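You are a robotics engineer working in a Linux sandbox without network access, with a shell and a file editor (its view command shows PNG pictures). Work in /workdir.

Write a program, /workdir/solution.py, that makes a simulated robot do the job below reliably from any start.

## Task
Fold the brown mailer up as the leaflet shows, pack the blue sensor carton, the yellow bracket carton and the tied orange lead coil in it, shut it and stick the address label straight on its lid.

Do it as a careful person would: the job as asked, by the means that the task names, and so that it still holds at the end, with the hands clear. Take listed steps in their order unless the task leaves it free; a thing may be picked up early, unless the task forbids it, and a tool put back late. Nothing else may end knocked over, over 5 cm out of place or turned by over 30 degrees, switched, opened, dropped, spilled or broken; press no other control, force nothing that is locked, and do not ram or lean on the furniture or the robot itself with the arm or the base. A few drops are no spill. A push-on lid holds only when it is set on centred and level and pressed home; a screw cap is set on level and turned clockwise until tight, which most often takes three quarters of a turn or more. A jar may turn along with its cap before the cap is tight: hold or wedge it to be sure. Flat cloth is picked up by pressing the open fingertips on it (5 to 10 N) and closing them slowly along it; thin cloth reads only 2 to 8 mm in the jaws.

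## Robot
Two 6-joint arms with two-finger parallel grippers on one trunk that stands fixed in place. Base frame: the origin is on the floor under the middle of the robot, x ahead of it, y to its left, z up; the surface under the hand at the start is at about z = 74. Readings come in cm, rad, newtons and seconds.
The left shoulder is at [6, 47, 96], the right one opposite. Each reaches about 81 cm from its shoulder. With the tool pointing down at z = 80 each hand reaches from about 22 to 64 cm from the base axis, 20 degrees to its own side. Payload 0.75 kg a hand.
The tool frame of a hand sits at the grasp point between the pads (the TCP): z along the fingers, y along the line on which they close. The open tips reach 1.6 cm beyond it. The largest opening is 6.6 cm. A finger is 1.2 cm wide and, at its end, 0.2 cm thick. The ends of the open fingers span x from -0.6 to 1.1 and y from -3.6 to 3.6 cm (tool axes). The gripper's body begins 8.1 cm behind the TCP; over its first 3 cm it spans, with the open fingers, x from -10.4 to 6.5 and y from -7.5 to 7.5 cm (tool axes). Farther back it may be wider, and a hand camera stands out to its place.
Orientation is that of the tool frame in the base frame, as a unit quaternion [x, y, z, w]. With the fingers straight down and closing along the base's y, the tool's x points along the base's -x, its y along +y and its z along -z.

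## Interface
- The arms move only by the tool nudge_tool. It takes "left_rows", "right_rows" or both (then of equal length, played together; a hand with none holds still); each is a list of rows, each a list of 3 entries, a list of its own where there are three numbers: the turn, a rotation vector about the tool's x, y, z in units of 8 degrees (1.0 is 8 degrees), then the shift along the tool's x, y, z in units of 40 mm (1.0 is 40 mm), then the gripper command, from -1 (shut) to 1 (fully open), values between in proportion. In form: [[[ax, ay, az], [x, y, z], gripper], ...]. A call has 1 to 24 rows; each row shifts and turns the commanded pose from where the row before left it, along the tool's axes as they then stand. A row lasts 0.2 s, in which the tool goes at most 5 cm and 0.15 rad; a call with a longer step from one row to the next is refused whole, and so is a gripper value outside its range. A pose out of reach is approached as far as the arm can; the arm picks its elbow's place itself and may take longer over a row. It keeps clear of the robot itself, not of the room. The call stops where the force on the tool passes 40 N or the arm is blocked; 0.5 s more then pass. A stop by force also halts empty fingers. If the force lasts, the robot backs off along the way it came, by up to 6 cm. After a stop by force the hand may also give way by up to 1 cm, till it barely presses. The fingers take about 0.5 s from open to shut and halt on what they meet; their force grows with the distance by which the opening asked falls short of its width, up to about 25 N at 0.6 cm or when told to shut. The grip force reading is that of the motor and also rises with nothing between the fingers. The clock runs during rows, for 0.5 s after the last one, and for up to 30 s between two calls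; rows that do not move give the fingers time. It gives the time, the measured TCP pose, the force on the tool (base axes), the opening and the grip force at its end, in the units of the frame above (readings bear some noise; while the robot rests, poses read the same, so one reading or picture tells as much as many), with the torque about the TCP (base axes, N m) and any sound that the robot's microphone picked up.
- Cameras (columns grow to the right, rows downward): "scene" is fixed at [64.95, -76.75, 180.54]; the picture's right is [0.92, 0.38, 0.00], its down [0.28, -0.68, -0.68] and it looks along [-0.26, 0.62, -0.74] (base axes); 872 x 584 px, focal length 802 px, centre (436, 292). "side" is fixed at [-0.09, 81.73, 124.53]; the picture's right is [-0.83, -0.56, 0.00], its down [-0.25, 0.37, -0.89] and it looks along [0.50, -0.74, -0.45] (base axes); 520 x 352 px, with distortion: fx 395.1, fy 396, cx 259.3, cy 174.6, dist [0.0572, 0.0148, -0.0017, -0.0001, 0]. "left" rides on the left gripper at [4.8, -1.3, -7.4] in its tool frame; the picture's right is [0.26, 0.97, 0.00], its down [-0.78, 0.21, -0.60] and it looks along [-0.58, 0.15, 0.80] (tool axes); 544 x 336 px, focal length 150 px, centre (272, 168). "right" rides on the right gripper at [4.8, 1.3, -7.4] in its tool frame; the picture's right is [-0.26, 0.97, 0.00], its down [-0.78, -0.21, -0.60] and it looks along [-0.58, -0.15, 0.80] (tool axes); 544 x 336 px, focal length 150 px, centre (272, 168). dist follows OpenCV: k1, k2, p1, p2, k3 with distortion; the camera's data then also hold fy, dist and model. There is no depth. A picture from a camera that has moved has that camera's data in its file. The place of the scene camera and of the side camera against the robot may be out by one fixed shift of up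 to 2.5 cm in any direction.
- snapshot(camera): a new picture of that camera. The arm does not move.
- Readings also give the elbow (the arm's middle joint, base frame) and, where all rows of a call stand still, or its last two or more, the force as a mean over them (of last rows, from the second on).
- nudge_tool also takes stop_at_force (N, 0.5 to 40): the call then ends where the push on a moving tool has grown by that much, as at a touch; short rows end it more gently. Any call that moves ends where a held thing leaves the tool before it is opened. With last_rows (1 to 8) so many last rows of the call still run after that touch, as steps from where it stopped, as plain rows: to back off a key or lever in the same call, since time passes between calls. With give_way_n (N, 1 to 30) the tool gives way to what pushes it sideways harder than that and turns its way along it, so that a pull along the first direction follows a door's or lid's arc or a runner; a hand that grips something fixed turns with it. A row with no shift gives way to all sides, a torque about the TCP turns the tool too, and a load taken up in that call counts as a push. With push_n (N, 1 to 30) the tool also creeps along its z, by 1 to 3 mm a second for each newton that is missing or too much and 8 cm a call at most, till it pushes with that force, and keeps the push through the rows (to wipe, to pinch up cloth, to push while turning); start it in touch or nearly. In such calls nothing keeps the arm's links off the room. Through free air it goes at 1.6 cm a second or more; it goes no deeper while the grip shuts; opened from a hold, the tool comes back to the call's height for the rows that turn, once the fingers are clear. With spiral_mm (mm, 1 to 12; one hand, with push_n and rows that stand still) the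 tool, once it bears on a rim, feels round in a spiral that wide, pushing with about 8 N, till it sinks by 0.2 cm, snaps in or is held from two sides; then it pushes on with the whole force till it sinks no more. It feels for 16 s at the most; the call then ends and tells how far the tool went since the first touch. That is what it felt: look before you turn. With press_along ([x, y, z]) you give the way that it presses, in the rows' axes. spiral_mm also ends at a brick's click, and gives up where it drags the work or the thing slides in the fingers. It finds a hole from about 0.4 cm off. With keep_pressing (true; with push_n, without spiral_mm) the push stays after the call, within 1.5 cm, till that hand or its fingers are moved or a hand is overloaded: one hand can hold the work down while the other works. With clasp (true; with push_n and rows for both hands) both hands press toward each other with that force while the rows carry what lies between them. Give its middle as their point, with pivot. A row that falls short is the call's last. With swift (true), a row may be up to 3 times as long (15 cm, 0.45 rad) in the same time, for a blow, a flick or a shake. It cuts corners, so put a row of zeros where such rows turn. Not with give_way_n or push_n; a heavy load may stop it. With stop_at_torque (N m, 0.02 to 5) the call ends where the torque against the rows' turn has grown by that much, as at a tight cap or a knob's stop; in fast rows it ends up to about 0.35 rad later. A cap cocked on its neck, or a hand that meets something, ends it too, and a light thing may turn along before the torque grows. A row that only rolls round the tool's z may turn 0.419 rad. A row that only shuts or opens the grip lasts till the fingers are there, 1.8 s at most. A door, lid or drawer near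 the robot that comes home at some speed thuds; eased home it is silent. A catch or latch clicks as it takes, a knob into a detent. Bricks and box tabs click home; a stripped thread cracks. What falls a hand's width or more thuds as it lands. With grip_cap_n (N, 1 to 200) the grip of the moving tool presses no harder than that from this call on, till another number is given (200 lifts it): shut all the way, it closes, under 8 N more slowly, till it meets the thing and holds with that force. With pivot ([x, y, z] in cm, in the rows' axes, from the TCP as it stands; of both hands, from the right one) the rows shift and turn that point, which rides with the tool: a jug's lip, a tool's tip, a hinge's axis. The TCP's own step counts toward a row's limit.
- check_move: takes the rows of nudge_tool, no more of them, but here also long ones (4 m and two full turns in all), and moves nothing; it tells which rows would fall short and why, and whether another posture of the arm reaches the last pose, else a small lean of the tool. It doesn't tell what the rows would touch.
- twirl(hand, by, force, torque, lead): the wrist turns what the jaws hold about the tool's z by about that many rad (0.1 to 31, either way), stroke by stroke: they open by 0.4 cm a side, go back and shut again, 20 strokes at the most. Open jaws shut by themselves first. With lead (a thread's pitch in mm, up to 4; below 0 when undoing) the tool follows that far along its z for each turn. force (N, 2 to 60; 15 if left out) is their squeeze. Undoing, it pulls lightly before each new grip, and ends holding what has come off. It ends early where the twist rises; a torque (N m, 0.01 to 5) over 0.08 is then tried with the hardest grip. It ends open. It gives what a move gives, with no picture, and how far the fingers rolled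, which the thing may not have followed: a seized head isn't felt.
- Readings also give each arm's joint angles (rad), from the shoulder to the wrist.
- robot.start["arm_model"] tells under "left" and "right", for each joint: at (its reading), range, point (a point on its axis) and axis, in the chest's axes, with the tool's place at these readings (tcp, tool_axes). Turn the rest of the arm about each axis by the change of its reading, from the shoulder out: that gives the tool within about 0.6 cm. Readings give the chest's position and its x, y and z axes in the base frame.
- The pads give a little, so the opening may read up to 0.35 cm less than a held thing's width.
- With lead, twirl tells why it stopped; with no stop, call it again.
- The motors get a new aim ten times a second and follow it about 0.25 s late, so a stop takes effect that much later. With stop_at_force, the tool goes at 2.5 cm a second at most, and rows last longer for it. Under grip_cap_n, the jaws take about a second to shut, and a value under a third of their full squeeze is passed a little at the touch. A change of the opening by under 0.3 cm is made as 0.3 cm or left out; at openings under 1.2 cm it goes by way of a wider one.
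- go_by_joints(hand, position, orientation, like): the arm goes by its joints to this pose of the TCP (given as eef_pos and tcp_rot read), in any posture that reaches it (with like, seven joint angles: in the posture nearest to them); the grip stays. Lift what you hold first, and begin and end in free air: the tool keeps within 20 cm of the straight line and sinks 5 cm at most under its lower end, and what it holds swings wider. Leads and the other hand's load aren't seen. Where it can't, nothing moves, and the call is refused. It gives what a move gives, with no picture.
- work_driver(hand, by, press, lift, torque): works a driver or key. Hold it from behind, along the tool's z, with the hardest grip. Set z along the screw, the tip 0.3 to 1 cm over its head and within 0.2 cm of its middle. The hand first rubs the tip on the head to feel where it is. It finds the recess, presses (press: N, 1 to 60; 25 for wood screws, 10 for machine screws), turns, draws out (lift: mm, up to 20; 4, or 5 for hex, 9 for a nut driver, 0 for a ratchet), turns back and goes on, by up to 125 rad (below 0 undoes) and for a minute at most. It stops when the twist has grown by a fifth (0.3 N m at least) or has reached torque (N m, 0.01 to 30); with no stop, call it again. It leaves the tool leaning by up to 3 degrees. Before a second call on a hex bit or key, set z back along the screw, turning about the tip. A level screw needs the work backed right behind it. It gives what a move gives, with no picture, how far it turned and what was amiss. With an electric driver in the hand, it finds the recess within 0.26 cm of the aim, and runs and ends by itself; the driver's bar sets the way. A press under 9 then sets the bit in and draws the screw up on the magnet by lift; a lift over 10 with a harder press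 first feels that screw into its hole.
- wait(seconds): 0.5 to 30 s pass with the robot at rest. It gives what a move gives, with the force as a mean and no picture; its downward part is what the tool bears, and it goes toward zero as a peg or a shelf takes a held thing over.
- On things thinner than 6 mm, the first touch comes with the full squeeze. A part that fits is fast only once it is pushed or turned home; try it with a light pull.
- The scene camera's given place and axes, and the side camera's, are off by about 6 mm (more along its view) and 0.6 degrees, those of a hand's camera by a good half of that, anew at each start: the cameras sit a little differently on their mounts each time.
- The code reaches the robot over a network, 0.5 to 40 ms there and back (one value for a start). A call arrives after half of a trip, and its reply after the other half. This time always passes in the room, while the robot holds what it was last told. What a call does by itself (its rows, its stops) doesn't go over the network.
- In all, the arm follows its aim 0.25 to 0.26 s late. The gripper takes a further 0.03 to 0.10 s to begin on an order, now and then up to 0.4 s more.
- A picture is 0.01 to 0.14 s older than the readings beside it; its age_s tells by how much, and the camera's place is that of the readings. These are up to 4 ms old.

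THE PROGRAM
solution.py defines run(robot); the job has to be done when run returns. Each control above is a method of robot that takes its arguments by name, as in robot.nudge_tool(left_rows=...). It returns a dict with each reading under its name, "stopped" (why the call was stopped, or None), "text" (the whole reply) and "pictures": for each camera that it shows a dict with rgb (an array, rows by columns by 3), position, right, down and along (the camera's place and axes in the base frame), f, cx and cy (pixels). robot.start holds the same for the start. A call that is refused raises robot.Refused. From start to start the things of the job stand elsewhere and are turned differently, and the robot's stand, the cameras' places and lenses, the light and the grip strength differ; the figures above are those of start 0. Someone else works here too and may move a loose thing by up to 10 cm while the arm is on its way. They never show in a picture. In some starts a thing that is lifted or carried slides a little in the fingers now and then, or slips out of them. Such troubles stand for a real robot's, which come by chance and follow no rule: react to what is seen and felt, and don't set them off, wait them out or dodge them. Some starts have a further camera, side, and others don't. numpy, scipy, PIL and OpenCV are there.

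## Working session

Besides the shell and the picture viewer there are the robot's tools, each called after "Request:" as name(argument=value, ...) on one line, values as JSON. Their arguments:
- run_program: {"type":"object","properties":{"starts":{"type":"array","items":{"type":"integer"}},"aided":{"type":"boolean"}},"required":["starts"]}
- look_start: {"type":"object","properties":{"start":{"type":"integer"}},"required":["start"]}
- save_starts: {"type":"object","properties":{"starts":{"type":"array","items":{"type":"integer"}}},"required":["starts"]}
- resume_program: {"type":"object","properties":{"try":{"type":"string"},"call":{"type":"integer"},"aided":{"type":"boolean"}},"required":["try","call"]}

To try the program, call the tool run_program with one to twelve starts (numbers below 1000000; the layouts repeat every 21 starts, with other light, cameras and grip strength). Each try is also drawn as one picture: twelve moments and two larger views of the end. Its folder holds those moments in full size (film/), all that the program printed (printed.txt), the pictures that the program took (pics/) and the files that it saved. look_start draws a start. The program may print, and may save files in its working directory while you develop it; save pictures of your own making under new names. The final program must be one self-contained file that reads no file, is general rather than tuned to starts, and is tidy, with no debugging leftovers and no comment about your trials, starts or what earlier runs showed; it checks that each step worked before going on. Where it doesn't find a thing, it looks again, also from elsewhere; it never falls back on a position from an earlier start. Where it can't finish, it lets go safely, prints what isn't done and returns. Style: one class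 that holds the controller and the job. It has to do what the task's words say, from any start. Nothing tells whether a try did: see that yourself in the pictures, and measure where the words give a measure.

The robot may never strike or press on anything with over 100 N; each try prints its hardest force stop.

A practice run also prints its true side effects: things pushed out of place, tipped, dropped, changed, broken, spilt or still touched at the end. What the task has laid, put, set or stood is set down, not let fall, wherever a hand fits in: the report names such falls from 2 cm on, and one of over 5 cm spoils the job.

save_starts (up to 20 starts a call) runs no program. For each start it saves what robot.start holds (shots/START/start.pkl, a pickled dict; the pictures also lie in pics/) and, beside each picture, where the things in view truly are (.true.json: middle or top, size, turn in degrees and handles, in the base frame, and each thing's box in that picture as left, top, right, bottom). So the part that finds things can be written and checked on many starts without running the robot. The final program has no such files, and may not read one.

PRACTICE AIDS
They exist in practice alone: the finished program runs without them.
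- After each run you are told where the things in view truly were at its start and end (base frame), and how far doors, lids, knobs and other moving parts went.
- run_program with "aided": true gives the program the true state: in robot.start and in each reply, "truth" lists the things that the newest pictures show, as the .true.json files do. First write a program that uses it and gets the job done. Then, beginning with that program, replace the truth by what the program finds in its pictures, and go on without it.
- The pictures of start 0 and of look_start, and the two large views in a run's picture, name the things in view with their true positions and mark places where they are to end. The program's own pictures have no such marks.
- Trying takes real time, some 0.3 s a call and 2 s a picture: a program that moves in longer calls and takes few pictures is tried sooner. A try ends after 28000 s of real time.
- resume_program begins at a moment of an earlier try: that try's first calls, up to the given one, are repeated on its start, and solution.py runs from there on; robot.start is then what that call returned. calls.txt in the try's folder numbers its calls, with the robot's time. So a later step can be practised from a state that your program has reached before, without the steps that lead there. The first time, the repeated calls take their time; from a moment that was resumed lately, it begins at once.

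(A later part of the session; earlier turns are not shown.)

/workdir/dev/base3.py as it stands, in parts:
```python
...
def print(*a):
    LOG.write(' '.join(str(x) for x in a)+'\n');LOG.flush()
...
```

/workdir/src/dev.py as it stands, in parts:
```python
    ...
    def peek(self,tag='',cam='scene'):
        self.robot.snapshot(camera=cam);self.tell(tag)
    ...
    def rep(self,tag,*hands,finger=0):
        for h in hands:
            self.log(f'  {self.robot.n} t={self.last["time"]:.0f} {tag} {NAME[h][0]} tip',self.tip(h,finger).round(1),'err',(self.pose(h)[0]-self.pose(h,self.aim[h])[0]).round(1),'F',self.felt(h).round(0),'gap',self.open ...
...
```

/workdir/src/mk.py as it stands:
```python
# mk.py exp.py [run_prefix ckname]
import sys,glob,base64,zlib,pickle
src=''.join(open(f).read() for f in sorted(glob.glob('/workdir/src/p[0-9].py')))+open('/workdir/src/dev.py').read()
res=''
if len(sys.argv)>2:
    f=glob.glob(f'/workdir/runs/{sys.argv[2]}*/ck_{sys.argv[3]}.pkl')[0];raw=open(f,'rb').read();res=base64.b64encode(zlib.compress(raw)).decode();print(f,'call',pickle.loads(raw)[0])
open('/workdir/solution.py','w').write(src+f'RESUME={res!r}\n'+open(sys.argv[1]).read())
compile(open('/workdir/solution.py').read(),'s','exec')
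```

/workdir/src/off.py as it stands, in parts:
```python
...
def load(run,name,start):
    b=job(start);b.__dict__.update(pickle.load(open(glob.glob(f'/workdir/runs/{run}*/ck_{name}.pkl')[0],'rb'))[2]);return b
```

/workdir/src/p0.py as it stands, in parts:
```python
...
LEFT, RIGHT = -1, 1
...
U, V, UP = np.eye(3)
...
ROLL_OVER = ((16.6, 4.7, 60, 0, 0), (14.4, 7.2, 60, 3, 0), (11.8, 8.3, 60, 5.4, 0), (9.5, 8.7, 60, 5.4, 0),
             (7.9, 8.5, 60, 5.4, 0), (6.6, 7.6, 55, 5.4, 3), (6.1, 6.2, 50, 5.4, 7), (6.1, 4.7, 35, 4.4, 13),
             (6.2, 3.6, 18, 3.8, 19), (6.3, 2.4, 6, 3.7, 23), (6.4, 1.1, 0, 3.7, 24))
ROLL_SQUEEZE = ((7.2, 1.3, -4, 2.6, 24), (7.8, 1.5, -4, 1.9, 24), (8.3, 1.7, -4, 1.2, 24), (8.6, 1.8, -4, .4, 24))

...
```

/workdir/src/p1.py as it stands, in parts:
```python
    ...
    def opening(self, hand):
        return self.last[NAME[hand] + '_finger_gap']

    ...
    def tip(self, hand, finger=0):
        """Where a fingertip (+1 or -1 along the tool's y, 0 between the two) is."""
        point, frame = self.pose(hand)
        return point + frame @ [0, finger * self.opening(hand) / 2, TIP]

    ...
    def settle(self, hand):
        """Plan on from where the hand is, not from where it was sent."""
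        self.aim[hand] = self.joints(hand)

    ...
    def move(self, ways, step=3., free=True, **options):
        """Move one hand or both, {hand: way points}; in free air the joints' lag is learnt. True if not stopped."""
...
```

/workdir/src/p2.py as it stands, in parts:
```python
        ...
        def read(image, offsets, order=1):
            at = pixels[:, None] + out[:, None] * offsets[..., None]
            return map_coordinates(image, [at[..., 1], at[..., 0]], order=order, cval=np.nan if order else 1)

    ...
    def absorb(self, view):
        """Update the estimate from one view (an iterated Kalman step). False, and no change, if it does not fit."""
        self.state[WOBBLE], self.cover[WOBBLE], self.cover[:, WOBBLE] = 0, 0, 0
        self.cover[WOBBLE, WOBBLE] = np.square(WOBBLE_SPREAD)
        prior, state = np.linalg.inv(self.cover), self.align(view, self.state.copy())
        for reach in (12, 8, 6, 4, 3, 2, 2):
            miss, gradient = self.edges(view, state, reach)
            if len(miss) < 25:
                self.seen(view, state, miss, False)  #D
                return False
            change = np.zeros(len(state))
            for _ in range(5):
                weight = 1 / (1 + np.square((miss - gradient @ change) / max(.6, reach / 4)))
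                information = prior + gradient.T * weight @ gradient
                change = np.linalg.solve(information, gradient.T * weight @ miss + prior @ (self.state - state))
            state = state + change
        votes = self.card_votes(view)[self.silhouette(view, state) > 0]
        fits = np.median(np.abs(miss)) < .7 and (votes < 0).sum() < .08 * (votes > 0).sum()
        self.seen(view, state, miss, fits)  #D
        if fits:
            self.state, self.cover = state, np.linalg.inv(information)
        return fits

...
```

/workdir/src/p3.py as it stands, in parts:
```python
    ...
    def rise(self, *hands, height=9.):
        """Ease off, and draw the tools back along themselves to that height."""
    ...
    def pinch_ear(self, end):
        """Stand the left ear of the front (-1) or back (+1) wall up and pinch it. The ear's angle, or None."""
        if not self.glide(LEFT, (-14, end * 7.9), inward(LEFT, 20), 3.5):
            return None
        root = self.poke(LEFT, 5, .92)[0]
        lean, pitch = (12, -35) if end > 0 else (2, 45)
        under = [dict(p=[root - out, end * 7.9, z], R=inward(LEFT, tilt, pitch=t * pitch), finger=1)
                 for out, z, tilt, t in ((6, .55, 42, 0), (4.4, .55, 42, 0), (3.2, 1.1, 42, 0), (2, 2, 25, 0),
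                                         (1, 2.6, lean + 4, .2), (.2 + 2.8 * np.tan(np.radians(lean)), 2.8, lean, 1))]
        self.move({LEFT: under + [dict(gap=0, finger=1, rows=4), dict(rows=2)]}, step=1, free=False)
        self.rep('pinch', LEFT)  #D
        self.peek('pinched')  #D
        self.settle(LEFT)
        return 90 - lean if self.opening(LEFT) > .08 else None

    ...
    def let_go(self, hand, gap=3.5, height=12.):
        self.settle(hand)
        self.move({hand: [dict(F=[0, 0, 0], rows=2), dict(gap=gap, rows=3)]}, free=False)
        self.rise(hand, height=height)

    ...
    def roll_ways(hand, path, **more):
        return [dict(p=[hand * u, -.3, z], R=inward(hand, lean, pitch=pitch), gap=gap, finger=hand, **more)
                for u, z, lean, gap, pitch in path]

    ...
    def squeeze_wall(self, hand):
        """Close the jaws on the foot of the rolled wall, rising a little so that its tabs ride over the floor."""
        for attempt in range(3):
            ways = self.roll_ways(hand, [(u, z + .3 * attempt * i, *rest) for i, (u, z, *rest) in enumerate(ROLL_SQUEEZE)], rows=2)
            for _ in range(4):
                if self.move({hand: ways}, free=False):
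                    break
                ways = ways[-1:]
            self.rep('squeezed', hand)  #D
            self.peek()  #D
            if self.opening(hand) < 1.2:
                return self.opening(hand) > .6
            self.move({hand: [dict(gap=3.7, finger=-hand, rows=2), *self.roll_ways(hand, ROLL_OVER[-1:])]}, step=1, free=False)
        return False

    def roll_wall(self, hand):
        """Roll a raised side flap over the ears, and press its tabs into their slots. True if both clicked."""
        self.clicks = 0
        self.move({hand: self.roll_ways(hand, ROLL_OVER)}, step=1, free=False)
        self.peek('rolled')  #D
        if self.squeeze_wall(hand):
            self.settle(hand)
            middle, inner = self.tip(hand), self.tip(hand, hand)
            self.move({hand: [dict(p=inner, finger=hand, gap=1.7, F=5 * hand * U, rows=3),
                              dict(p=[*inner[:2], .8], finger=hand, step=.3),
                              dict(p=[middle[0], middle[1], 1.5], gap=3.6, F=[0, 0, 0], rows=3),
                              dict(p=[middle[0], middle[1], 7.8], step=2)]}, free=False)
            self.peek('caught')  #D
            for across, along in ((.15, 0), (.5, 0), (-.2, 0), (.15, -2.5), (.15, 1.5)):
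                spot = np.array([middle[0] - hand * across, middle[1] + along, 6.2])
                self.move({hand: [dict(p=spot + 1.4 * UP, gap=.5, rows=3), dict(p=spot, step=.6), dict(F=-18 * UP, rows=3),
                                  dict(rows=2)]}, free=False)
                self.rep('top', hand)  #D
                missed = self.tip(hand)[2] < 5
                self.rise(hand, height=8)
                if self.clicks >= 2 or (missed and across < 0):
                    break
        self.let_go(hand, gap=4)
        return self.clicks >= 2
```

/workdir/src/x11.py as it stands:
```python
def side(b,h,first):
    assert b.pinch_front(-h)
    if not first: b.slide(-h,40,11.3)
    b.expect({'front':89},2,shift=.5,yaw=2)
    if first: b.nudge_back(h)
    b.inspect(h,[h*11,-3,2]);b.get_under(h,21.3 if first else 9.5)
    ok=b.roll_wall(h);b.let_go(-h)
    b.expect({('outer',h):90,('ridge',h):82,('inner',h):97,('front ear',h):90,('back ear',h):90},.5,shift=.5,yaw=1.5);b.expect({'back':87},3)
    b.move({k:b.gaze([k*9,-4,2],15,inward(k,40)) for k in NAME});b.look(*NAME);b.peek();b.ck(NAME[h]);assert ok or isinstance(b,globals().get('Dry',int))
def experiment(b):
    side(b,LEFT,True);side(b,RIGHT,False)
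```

```bash
cd /workdir; ./L 230
```

```text
/workdir/runs/053_start20
  151 t=303 front pinch r tip [ 5.3 -5.9  2.8] err [ 0.3 -0.  -0.3] F [-6.  3. 14.] gap 0.18 32.9
 look pic34 l ok 215 0.25 [ 41.1   6.3 -92.2] err [-0.  -0.  -0.2] front=88(89) back=86(85) fearL=86 bearL=83 fearR=72(85) bearR=75(88)
 #159 pic35 under TRUE [41.3, 6.2] -92.0 tilt 7 front=86 back=84 fearL=80 fearR=85 bearR=88 ridgeR=2
 #163 pic36 rolled TRUE [41.3, 6.0] -92.0  front=88 back=84 fearL=89 bearL=89 outerL=89 ridgeL=90 innerL=73 fearR=85 bearR=88
  164 t=328 squeezed l tip [-8.4 -0.7  1.7] err [ 0.4 -0.4 -0.1] F [ 3.  0. -4.] gap 0.91 11.1
 #165 pic37  TRUE [41.1, 6.3] -91.0  front=88 back=84 fearL=90 bearL=90 outerL=90 ridgeL=69 innerL=111 fearR=85 bearR=88
 #167 pic38 caught TRUE [41.1, 6.3] -91.0  front=88 fearL=90 bearL=90 outerL=90 ridgeL=79 innerL=100 fearR=85 bearR=88
   SOUND 168 ['click, click']
  168 t=334 top l tip [-8.8 -0.7  6.3] err [-0.5 -0.   0.1] F [-2.  1. 19.] gap 0.39 0.0
 look pic39 l BAD 335 0.75 [ 41.1   6.3 -92.3] err [-0.   0.  -1.3] front=89 back=88 fearL=90(90) bearL=90 outerL=90(90) ridgeL=82(80) innerL=97(99) fearR=70(85) bearR=76(88)
 look pic40 r BAD 343 0.75 [ 41.1   6.3 -91.5] err [-0.   0.  -0.5] front=89 back=88 fearL=90(90) bearL=90 outerL=90(90) ridgeL=82(80) innerL=97(99) fearR=73(85) bearR=76(88)
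 #177 pic41  TRUE [41.1, 6.3] -91.0 tilt 1 fearL=90 outerL=90 ridgeL=80 innerL=99 fearR=85 bearR=88
== ck left 177 t=345
  180 t=352 front pinch l tip [-5.3 -5.7  3. ] err [-0.3 -0.1 -0.2] F [ 1.  2. 10.] gap 0.18 33.0
 look pic42 r ok 294 0.50 [ 40.   11.5 -89.9] err [0.  0.  0.1] front=89(90) back=89(88) fearL=90(90) bearL=90(90) outerL=90(90) ridgeL=82(80) innerL=97(99) fearR=74 bearR=76
 #188 pic43 under TRUE [40.2, 11.9] -89.0 tilt 10 front=90 back=88 fearL=90 bearL=90 outerL=90 ridgeL=80 innerL=99 outerR=-5
 #192 pic44 rolled TRUE [40.3, 12.0] -89.0  front=90 fearL=90 outerL=90 ridgeL=80 innerL=99 fearR=89 bearR=89 outerR=89 ridgeR=98 innerR=59
  193 t=373 squeezed r tip [ 8.6 -0.3  1.6] err [-0.2  0.  -0.2] F [ 7. -4.  2.] gap 0.86 27.6
 #194 pic45  TRUE [40.2, 11.9] -89.0  front=90 fearL=90 outerL=90 ridgeL=80 innerL=99 fearR=90 bearR=90 outerR=90 ridgeR=70 innerR=110
 #196 pic46 caught TRUE [40.2, 11.7] -89.0  front=90 fearL=90 outerL=90 ridgeL=80 innerL=99 fearR=90 outerR=90 ridgeR=69 innerR=109
  197 t=379 top r tip [8.5 0.  6.1] err [ 0.   0.3 -0.1] F [-8.  4. 16.] gap 0.44 0.0
  199 t=383 top r tip [ 8.3 -0.1  6.1] err [ 0.2  0.1 -0.1] F [-5.  1. 18.] gap 0.47 0.5
  201 t=387 top r tip [9.  0.1 6.2] err [0.2 0.3 0. ] F [-1.  1. 16.] gap 0.49 1.1
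  203 t=390 top r tip [ 8.6 -2.6  6.1] err [ 0.2  0.1 -0.1] F [-5.  2. 16.] gap 0.44 0.0
  205 t=394 top r tip [8.7 1.5 6.1] err [ 0.3  0.3 -0.1] F [-7.  3. 16.] gap 0.44 0.1
 look pic47 l ok 383 0.50 [ 40.1  11.7 -89.9] err [ 0.  -0.   0.1] front=90 back=89 fearL=90(90) bearL=90 outerL=90(90) ridgeL=82(80) innerL=97(99) fearR=90(90) bearR=90 outerR=90(90) ridgeR=82(70) innerR=97(108)
 look pic48 r ok 402 0.50 [ 40.2  11.6 -89.7] err [ 0.1 -0.1  0.3] front=90 back=89 fearL=90(90) bearL=90 outerL=90(90) ridgeL=82(80) innerL=97(99) fearR=90(90) bearR=90 outerR=90(90) ridgeR=82(70) innerR=97(108)
 #214 pic49  TRUE [40.1, 11.7] -90.0  fearL=90 outerL=90 ridgeL=80 innerL=99 fearR=90 outerR=90 ridgeR=70 innerR=108
== ck right 214 t=405
EXC File "solution.py", line 868, in experiment File "solution.py", line 866, in side AssertionError
end t=405 calls 214
```

```bash
cd /workdir/src; python3 - <<'E'
s=open('p3.py').read()
a=s.index('    def roll_wall')
s=s[:a]+'''    def seat_wall(self, hand):
        """Draw the squeezed inner wall down by friction until its tabs are in the slots, then press its top."""
        self.settle(hand)
        middle = self.tip(hand)
        down = [dict(gap=.6, F=3 * hand * U, rows=3), dict(p=[*middle[:2], .9], F=4 * hand * U - 16 * UP, rows=5), dict(rows=2)]
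        self.move({hand: down}, free=False)
        self.rep('drawn', hand)  #D
        self.peek()  #D
        self.settle(hand)
        self.move({hand: [dict(F=[0, 0, 0], rows=2), dict(gap=3.6, rows=2), dict(p=[*middle[:2], 7.8], step=2)]}, free=False)
        self.peek('caught')  #D
        for across, along in ((.15, 0), (.45, -1.5), (-.1, 1.5)):
            if self.clicks < 2:
                spot = np.array([middle[0] - hand * across, middle[1] + along, 6.2])
                self.move({hand: [dict(p=spot + 1.4 * UP, gap=.5, rows=3), dict(p=spot, step=.6), dict(F=-20 * UP, rows=3),
                                  dict(rows=2)]}, free=False)
                self.rep('top', hand)  #D
                self.rise(hand, height=8)

    def roll_wall(self, hand):
        """Roll a raised side flap over the ears, and lock its tabs in their slots. True if both clicked."""
        self.clicks = 0
        for _ in range(3):
            self.move({hand: self.roll_ways(hand, ROLL_OVER)}, step=1, free=False)
            self.peek('rolled')  #D
            pinched = self.squeeze_wall(hand)
            if pinched:
                self.seat_wall(hand)
            self.let_go(hand, gap=4.5)
            if self.clicks >= 2 or self.opening(hand) < .6 and not pinched:
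                break
            self.move({hand: self.roll_ways(hand, [(16, 13, 40, 0, 0), (18.6, 6, 50, 0, 0)])})
        return self.clicks >= 2
'''
s=s.replace('''            pinched = self.squeeze_wall(hand)
            if pinched:
                self.seat_wall(hand)
            self.let_go(hand, gap=4.5)
            if self.clicks >= 2 or self.opening(hand) < .6 and not pinched:
''','''            thickness = self.squeeze_wall(hand)
            if .6 < thickness < 1.2:
                self.seat_wall(hand)
            self.let_go(hand, gap=4.5)
            if self.clicks >= 2 or thickness <= .6:
''')
s=s.replace('''            if self.opening(hand) < 1.2:
                return self.opening(hand) > .6
''','''            if self.opening(hand) < 1.2:
                break
''').replace('''step=1, free=False)
        return False

    def seat''','''step=1, free=False)
        return self.opening(hand)

    def seat''').replace("rising a little so that its tabs ride over the floor.","rising so that its tabs ride over the floor. Its thickness.").replace("(8.6, 1.8, -4, .4, 24)","(8.6, 1.8, -4, .2, 24)")
open('p3.py','w').write(s)
s=open('p0.py').read().replace("(8.6, 1.8, -4, .4, 24)","(8.6, 1.8, -4, .2, 24)");open('p0.py','w').write(s)
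s=open('p2.py').read().replace("np.median(np.abs(miss)) < .7 and","np.median(np.abs(miss)) < .9 and");open('p2.py','w').write(s)
s=open('x11.py').read().replace("side(b,LEFT,True);side(b,RIGHT,False)","side(b,RIGHT,False)");open('x11.py','w').write(s)
E
python3 mk.py x11.py 053 left
```

```text
/workdir/runs/053_start20/ck_left.pkl call 177
```

Request:
resume_program(try="053_start20", call=177, aided=true)

```text
start 20: the program ran to its end; ended at 385 s after 25 calls; force stops 0; side effects: none; picture: runs/054_start20/film.png
truly, at the start (base frame, cm): brown mailer middle [31.3, 0.2, 74.1], turned -87.0 degrees; blue sensor carton middle [35.0, 38.4, 74.9], turned -115.0 degrees; brown mailer inside top [31.7, 0.3, 74.3], turned -87.0 degrees; yellow bracket carton middle [44.7, 23.5, 74.9], turned 130.0 degrees; tied orange lead coil middle [64.7, 34.0, 74.8], turned -112.0 degrees; address label middle [27.2, -33.1, 81.5], turned -118.0 degrees; brown mailer back wall middle [39.8, 0.7, 74.1], turned to -0.0 degrees (shut 90.0, open 0.0); brown mailer right back ear middle [40.3, -10.8, 74.1], turned to 0.0 degrees (shut 90.0, open 0.0); brown mailer right outer wall middle [32.0, -12.0, 74.1], turned to -0.0 degrees (shut 90.0, open 0.0); brown mailer right wall top middle [32.2, -15.2, 74.1], turned to 0.0 degrees (shut 90.0, open 0.0); brown mailer front wall middle [22.8, -0.2, 74.1], turned to 0.0 degrees (shut 90.0, open 0.0); brown mailer right front ear middle [23.5, -11.7, 74.1], turned to -0.0 degrees (shut 90.0, open 0.0); brown mailer lid middle [48.2, 1.2, 74.1], turned to -0.0 degrees (shut 90.0, open 0.0); brown mailer right inner wall middle [32.3, -18.4, 74.1], turned to 0.0 degrees (shut 90.0, open 0.0); brown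 mailer right lid wing middle [48.9, -9.1, 74.1], turned to 0.0 degrees (shut 90.0, open 0.0); brown mailer left back ear middle [39.0, 12.2, 74.1], turned to 0.0 degrees (shut 90.0, open 0.0)
truly, at the end (base frame, cm): brown mailer middle [39.5, 11.3, 74.3], turned -89.0 degrees; blue sensor carton middle [35.0, 38.4, 74.9], turned -115.0 degrees; brown mailer inside top [39.9, 11.3, 74.4], turned -89.0 degrees; yellow bracket carton middle [51.5, 23.0, 74.9], turned 125.0 degrees; tied orange lead coil middle [64.7, 34.0, 74.8], turned -112.0 degrees; address label middle [27.2, -33.1, 81.5], turned -118.0 degrees; brown mailer left inner wall middle [39.3, 29.9, 74.2], turned to 0.2 degrees (shut 90.0, open 0.0); brown mailer left lid wing middle [49.8, 21.9, 84.5], turned to 0.5 degrees (shut 90.0, open 0.0); brown mailer left wall top middle [39.3, 26.8, 74.2], turned to 0.8 degrees (shut 90.0, open 0.0); brown mailer left front ear middle [35.9, 21.4, 76.9], turned to 64.0 degrees (shut 90.0, open 0.0); brown mailer right lid wing middle [50.0, 1.2, 84.8], turned to 0.0 degrees (shut 90.0, open 0.0); brown mailer left back ear middle [43.9, 20.6, 77.7], turned to 85.0 degrees (shut 90.0, open 0.0); brown mailer left outer wall middle [39.3, 23.5, 74.2], turned to 0.7 degrees (shut 90.0, open 0.0); brown mailer right inner wall middle [39.7, -7.4, 74.2], turned to 1.1 degrees (shut 90.0, open 0.0); brown mailer right wall top middle [39.7, -4.2, 74.2], turned to 1.1 degrees (shut 90.0, open 0.0); brown mailer right back ear middle [44.1, 2.3, 78.0], turned to 87.6 degrees (shut 90.0, open 0.0)
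truly, parts that move: brown mailer back wall turns from 90 (shut) to 0 (open) degrees: -0 at the start, -0 to 84.7 on the way, 65.3 at the end; brown mailer right back ear turns from 90 (shut) to 0 (open) degrees: 0 at the start, 0 to 98.3 on the way, 87.6 at the end; brown mailer right outer wall turns from 90 (shut) to 0 (open) degrees: -0 at the start, -5.3 to -0 on the way, -0 at the end; brown mailer right wall top turns from 90 (shut) to 0 (open) degrees: 0 at the start, 0 to 1.3 on the way, 1.1 at the end; brown mailer front wall turns from 90 (shut) to 0 (open) degrees: 0 at the start, 0 to 90.5 on the way, 89.8 at the end; brown mailer right front ear turns from 90 (shut) to 0 (open) degrees: -0 at the start, -0 to 85.5 on the way, 85.5 at the end; brown mailer lid turns from 90 (shut) to 0 (open) degrees: -0 at the start, -0.1 to -0 on the way, -0.1 at the end; brown mailer right inner wall turns from 90 (shut) to 0 (open) degrees: 0 at the start, 0 to 1.4 on the way, 1.1 at the end
```

```bash
cd /workdir; ./L 200 | grep -v look
```

```text
/workdir/runs/054_start20
  180 t=354 front pinch l tip [-5.2 -6.1  2.2] err [-0.1 -0.1 -0.4] F [ 3.  1. 12.] gap 0.18 33.2
 #188 pic43 under TRUE [39.1, 11.3] -90.0 tilt 8 front=89 fearL=64 bearL=85 outerL=7 fearR=85 bearR=87 outerR=-5
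 #192 pic44 rolled TRUE [39.5, 11.3] -89.0  front=90 back=78 fearL=64 bearL=85 fearR=85 bearR=87
  193 t=374 squeezed r tip [7.9 1.1 3.7] err [-0.8  1.4  1.9] F [ 7. -4.  0.] gap 0.21 2.6
 #194 pic45  TRUE [39.5, 11.3] -89.0  front=90 back=78 fearL=64 bearL=85 fearR=86 bearR=98
 #202 pic48  TRUE [39.5, 11.3] -89.0 tilt 1 fearL=64 bearL=85 bearR=88
== ck right 202 t=385
EXC File "solution.py", line 877, in experiment File "solution.py", line 875, in side AssertionError
end t=385 calls 202
```

```bash
cd /workdir; ls runs/054*/ runs/054*/film | head -40; sed -n 148,182p runs/054*/calls.txt | cut -c1-150 | awk '{printf "%s | ",$0}'; echo; sed -n 148,182p runs/053*/calls.txt | cut -c1-150| awk '{printf "%s | ",$0}'; ls runs/054*/pics | grep png | tr '\n' ' '; cat runs/054*/printed.txt | tail -5
```

```text
runs/054_start20/:
calls.txt
ck_right.pkl
film
film.png
fit
log.txt
pics
printed.txt
rec.pkl
solution.py

runs/054_start20/film:
00_296s.png
01_314s.png
02_314s.png
03_333s.png
04_347s.png
05_363s.png
06_363s.png
07_372s.png
08_374s.png
09_385s.png
10_385s.png
11_385s.png
148 296.6 s snapshot | 149 301.0 s nudge_tool | 150 302.5 s nudge_tool | 151 303.4 s nudge_tool | 152 306.4 s nudge_tool | 153 310.3 s nudge_tool | 154 311.8 s nudge_tool | 155 311.8 s snapshot | 156 314.1 s nudge_tool | 157 315.6 s nudge_tool | 158 317.0 s nudge_tool | 159 317.0 s snapshot | 160 318.7 s nudge_tool | 161 324.5 s nudge_tool | 162 326.4 s nudge_tool | 163 326.4 s snapshot | 164 329.6 s nudge_tool | 165 329.6 s snapshot | 166 332.9 s nudge_tool | 167 332.9 s snapshot | 168 335.7 s nudge_tool | 169 336.8 s nudge_tool | 170 338.5 s nudge_tool | 171 339.8 s nudge_tool | 172 341.3 s nudge_tool | 173 343.0 s nudge_tool | 174 346.3 s nudge_tool | 175 346.3 s snapshot | 176 346.5 s snapshot | 177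 346.7 s snapshot | 178 351.3 s nudge_tool | 179 352.8 s nudge_tool | 180 353.7 s nudge_tool | 181 354.6 s nudge_tool | 182 356.5 s nudge_tool | 
148 296.6 s snapshot | 149 301.0 s nudge_tool | 150 302.5 s nudge_tool | 151 303.4 s nudge_tool | 152 306.4 s nudge_tool | 153 310.3 s nudge_tool | 154 311.8 s nudge_tool | 155 311.8 s snapshot | 156 314.1 s nudge_tool | 157 315.6 s nudge_tool | 158 317.0 s nudge_tool | 159 317.0 s snapshot | 160 318.7 s nudge_tool | 161 324.5 s nudge_tool | 162 326.3 s nudge_tool | 163 326.3 s snapshot | 164 328.4 s nudge_tool | 165 328.4 s snapshot | 166 331.7 s nudge_tool | 167 331.7 s snapshot | 168 334.5 s nudge_tool | 169 335.6 s nudge_tool | 170 337.3 s nudge_tool | 171 338.6 s nudge_tool | 172 340.1 s nudge_tool | 173 341.8 s nudge_tool | 174 345.1 s nudge_tool | 175 345.1 s snapshot | 176 345.3 s snapshot | 177 345.5 s snapshot | 178 350.0 s nudge_tool | 179 351.5 s nudge_tool | 180 352.4 s nudge_tool | 181 353.4 s nudge_tool | 182 355.4 s nudge_tool | 218_scene.png 225_right.png 229_scene.png 233_scene.png 235_scene.png 241_left.png 242_right.png 243_scene.png 
```

```bash
cd /workdir; python3 -c "
import cv2,numpy as np,glob
fs=[glob.glob('runs/054*/film/%02d*'%i)[0] for i in(1,3,4)]+[glob.glob('runs/054*/pics/218_scene.png')[0]]+sorted(glob.glob('runs/053*/pics/*scene.png'))[1:3]
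ims=[]
for f in fs:
    im=cv2.imread(f);print(f,im.shape)
    im=cv2.resize(im,(872,584))[130:400,290:610];ims.append(cv2.resize(im,None,fx=1.25,fy=1.25))
cv2.imwrite('v/s.png',np.vstack([np.hstack(ims[:3]),np.hstack(ims[3:])]))"
```

```text
runs/054_start20/film/01_314s.png (400, 640, 3)
runs/054_start20/film/03_333s.png (400, 640, 3)
runs/054_start20/film/04_347s.png (400, 640, 3)
runs/054_start20/pics/218_scene.png (584, 872, 3)
runs/053_start20/pics/202_scene.png (584, 872, 3)
runs/053_start20/pics/204_scene.png (584, 872, 3)
```

View /workdir/v/s.png

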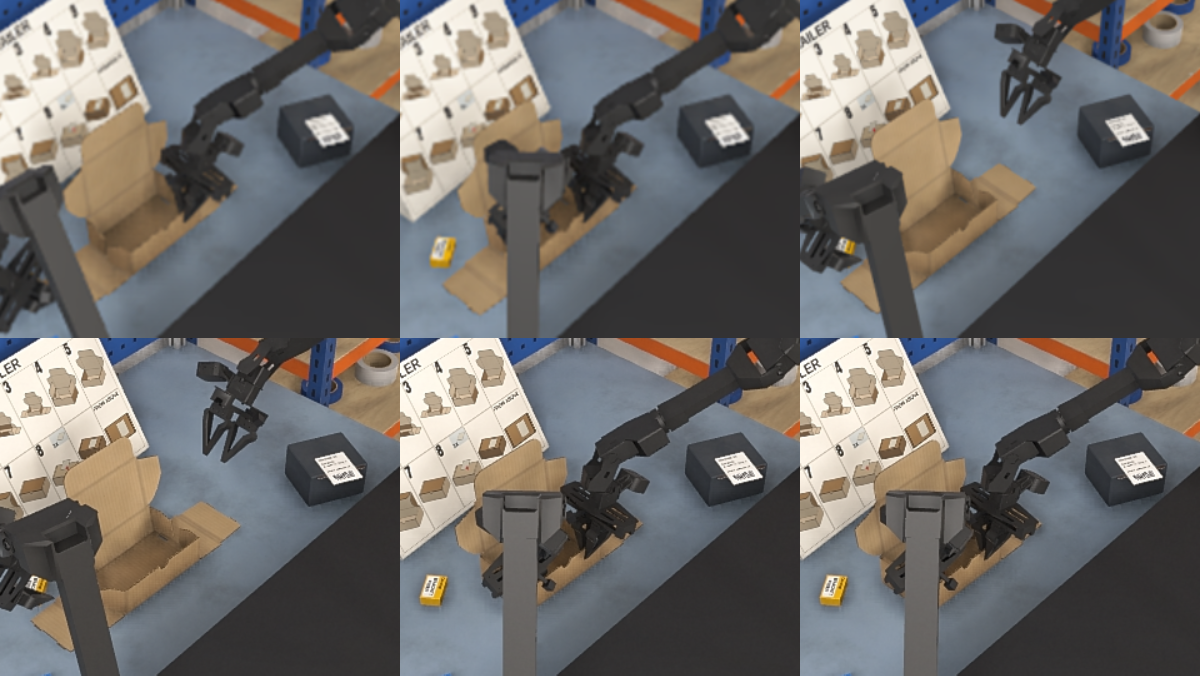

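```bash
cd /workdir; python3 -c "
import cv2,numpy as np,glob
fs=[glob.glob('runs/054*/pics/229_scene.png')[0],glob.glob('runs/054*/pics/233_scene.png')[0]]+glob.glob('runs/053*/pics/229_scene.png')
ims=[]
for f in fs:
    im=cv2.imread(f)[170:350,410:570];ims.append((255*(cv2.resize(im,None,fx=2.6,fy=2.6,interpolation=cv2.INTER_CUBIC)/255.)**.7).astype('u1'))
cv2.imwrite('v/s.png',np.hstack(ims))"; cd src; cat > t7.py <<'E'
import pickle,glob,numpy as np
for run in('053','054'):
  with open(glob.glob(f'/workdir/runs/{run}*/rec.pkl')[0],'rb') as h:
    while True:
        try: n,name,kw,out=pickle.load(h)
        except EOFError: break
        if 184<=n<=191:
            if name=='snapshot':
                print(run,n,[(t['name'][13:],t['centre']) for t in out['truth'] if t['name'] in('brown mailer','brown mailer right inner wall','brown mailer right outer wall')])
            else: print(run,n,out['left_eef_pos'],out['left_finger_gap'],out['right_eef_pos'],out['right_force'],out['stopped'])
E
python3 t7.py
```

```text
053 184 [('', [40.0, 11.5, 74.3]), ('right inner wall', [40.1, -7.2, 74.2])]
053 185 [34.21, 17.43, 78.6] 0.18 [39.9, -12.45, 77.25] [1.0, 1.0, 1.9] None
053 186 [34.22, 18.28, 79.49] 0.18 [39.87, -12.47, 77.18] [1.3, 1.3, 1.8] None
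053 187 [34.23, 18.38, 79.49] 0.18 [39.65, -9.63, 77.3] [-2.4, -2.9, 2.4] None
053 188 [('', [40.2, 11.9, 76.1]), ('right inner wall', [40.4, -6.6, 78.6]), ('right outer wall', [40.3, -0.2, 77.9])]
053 189 [34.42, 17.86, 78.61] 0.18 [39.92, -9.03, 77.13] [-2.9, -5.4, 1.7] None
053 190 [34.42, 17.86, 78.6] 0.18 [39.66, 3.25, 80.1] [-1.9, -2.6, 4.1] None
053 191 [34.43, 17.85, 78.6] 0.18 [38.98, 4.12, 77.49] [-3.4, -5.4, 3.7] None
054 184 [('', [39.4, 11.1, 74.2]), ('right inner wall', [39.3, -7.6, 74.2])]
054 185 [33.58, 16.98, 77.81] 0.18 [39.83, -11.95, 79.22] [0.7, 1.7, 0.9] None
054 186 [33.27, 17.58, 78.38] 0.18 [39.8, -11.95, 79.17] [-0.6, 0.4, 2.1] None
054 187 [33.26, 17.58, 78.39] 0.18 [39.91, -9.14, 79.12] [-2.7, -1.3, 2.7] None
054 188 [('', [39.1, 11.3, 75.6]), ('right inner wall', [39.0, -7.2, 77.6]), ('right outer wall', [39.1, -0.8, 77.1])]
054 189 [33.65, 17.05, 77.83] 0.18 [39.77, -8.14, 78.92] [-3.6, -2.3, 1.9] None
054 190 [33.64, 17.04, 77.83] 0.18 [39.54, 3.31, 81.64] [-2.1, -4.4, 1.6] None
054 191 [33.65, 17.04, 77.83] 0.18 [39.6, 4.21, 79.04] [-2.6, -7.1, 0.6] None
```

View /workdir/v/s.png

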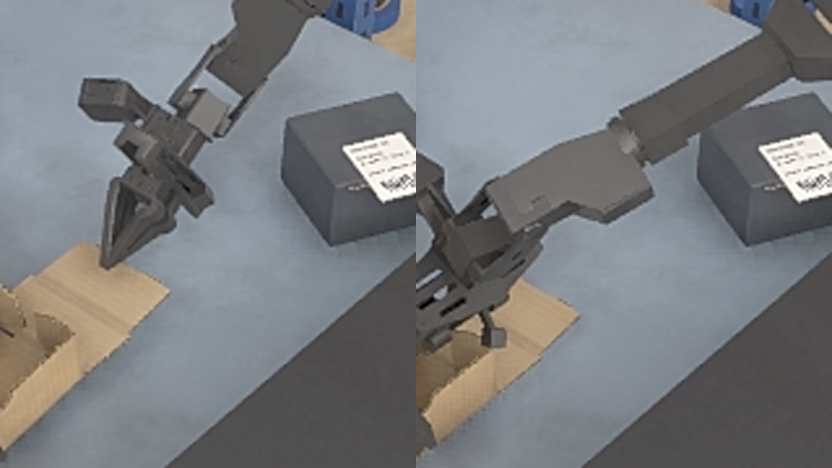

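```bash
cd /workdir/src; cat > t7.py <<'E'
import pickle,glob,numpy as np,sys
run,a,b=sys.argv[1],int(sys.argv[2]),int(sys.argv[3])
with open(glob.glob(f'/workdir/runs/{run}*/rec.pkl')[0],'rb') as h:
    while True:
        try: n,name,kw,out=pickle.load(h)
        except EOFError: break
        if a<=n<=b and name!='snapshot': print(run,n,[k[0] for k in kw],out['time'],'L',out['left_eef_pos'],out['left_force'],out['left_finger_gap'],'R',out['right_eef_pos'],out['right_force'],out['right_finger_gap'],(out['stopped'] or '')[:40])
E
python3 t7.py 049 217 227; python3 t7.py 053 149 162; python3 t7.py 054 178 183
```

```text
049 217 ['l'] 392.4 L [40.27, 14.49, 77.27] [-1.0, -1.9, 5.3] 2.63 R [35.21, 2.42, 79.11] [0.8, -0.1, 6.9] 0.18 
049 219 ['l'] 393.2 L [40.16, 14.6, 77.35] [0.7, -8.6, -1.9] 1.92 R [35.15, 2.48, 79.12] [0.3, 1.8, 5.3] 0.18 
049 221 ['l'] 394.6 L [40.15, 15.11, 77.35] [0.9, -2.2, 0.0] 1.3 R [35.11, 2.5, 79.13] [-0.5, 0.5, 1.4] 0.18 stopped in row 1 (left hand): the held t
049 223 ['l'] 395.8 L [39.88, 15.24, 77.38] [2.4, -6.8, -0.1] 0.88 R [34.93, 2.69, 79.14] [-0.3, 0.4, -0.7] 0.18 
049 225 ['l'] 397.1 L [39.92, 15.53, 76.81] [2.3, -5.9, -0.4] 1.14 R [34.83, 2.73, 79.15] [-1.3, 1.0, -0.4] 0.18 
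049 227 ['l'] 398.0 L [39.98, 16.0, 76.72] [0.7, 0.6, -3.2] 2.99 R [34.82, 2.7, 79.15] [-0.7, 0.8, 0.1] 0.18 
053 149 ['r'] 301.0 L [41.85, 26.66, 88.87] [2.9, -0.9, -1.3] 6.58 R [34.9, 1.71, 79.24] [-2.8, -4.2, 0.9] 3.9 
053 150 ['r'] 302.5 L [41.84, 26.7, 88.86] [3.9, -0.3, -0.8] 6.58 R [35.01, 1.73, 79.29] [3.5, 5.4, -0.6] 0.18 
053 151 ['r'] 303.4 L [41.84, 26.71, 88.87] [3.2, -0.3, -1.4] 6.58 R [34.95, 1.46, 79.0] [3.5, 5.9, 13.6] 0.18 
053 152 ['l'] 306.4 L [50.36, 15.93, 78.87] [-6.1, 2.7, 2.3] 0.0 R [34.94, 1.46, 79.0] [2.3, 6.2, 13.2] 0.18 
053 153 ['l'] 310.3 L [51.3, 24.85, 81.97] [5.8, -0.5, -3.1] 0.0 R [34.93, 1.44, 79.0] [2.8, 4.5, 13.4] 0.18 
053 154 ['l'] 311.8 L [41.99, 26.91, 87.45] [3.8, -1.0, -1.0] 6.6 R [34.92, 1.44, 79.0] [2.0, 4.3, 14.4] 0.18 
053 156 ['l'] 314.1 L [41.19, 30.21, 77.05] [-3.0, 0.1, 1.9] 0.0 R [34.92, 1.43, 79.0] [2.1, 3.7, 13.0] 0.18 
053 157 ['r'] 315.6 L [41.24, 30.21, 77.02] [-2.8, 0.5, 2.3] 0.0 R [35.16, 0.71, 81.0] [3.1, 6.1, -1.4] 0.18 
053 158 ['l'] 317.0 L [41.26, 27.12, 77.08] [-2.7, 1.0, 2.7] 0.0 R [35.16, 0.7, 81.0] [3.1, 4.4, -2.1] 0.18 
053 160 ['r', 'l'] 318.7 L [41.37, 26.46, 77.26] [-0.5, 1.9, -2.6] 0.0 R [35.21, 1.24, 78.99] [0.1, -1.0, 9.7] 0.18 
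053 161 ['l'] 324.5 L [40.92, 15.37, 79.55] [0.1, 1.9, 3.7] 4.13 R [35.16, 1.19, 78.98] [-0.2, -1.5, 12.3] 0.18 
053 162 ['l'] 326.3 L [40.43, 14.75, 77.06] [-2.3, 0.1, 3.9] 3.64 R [35.16, 1.2, 78.98] [1.1, -0.9, 11.0] 0.18 
054 178 ['l'] 351.3 L [34.85, 12.74, 77.77] [-3.4, 2.3, 1.3] 3.98 R [40.28, -12.74, 90.89] [3.0, 3.1, -1.2] 6.55 
054 179 ['l'] 352.8 L [35.15, 12.44, 78.22] [0.3, -0.4, -2.3] 0.18 R [40.28, -12.77, 90.88] [3.6, 2.2, -1.1] 6.55 
054 180 ['l'] 353.7 L [35.05, 12.57, 77.86] [1.3, -2.6, 12.3] 0.18 R [40.28, -12.78, 90.89] [3.2, 1.5, -0.6] 6.55 
054 181 ['l'] 354.6 L [35.1, 12.47, 77.91] [0.2, -0.2, -0.2] 0.18 R [40.28, -12.79, 90.89] [1.9, 2.3, -0.1] 6.55 
054 182 ['l'] 356.5 L [33.62, 16.9, 77.87] [3.4, -6.3, 16.5] 0.18 R [40.27, -12.81, 90.9] [2.5, 3.0, -0.5] 6.55 
054 183 ['r'] 357.4 L [33.61, 16.93, 77.85] [2.8, -7.3, 14.9] 0.18 R [40.88, -8.48, 89.79] [-3.1, -2.8, 0.5] 6.55 
```

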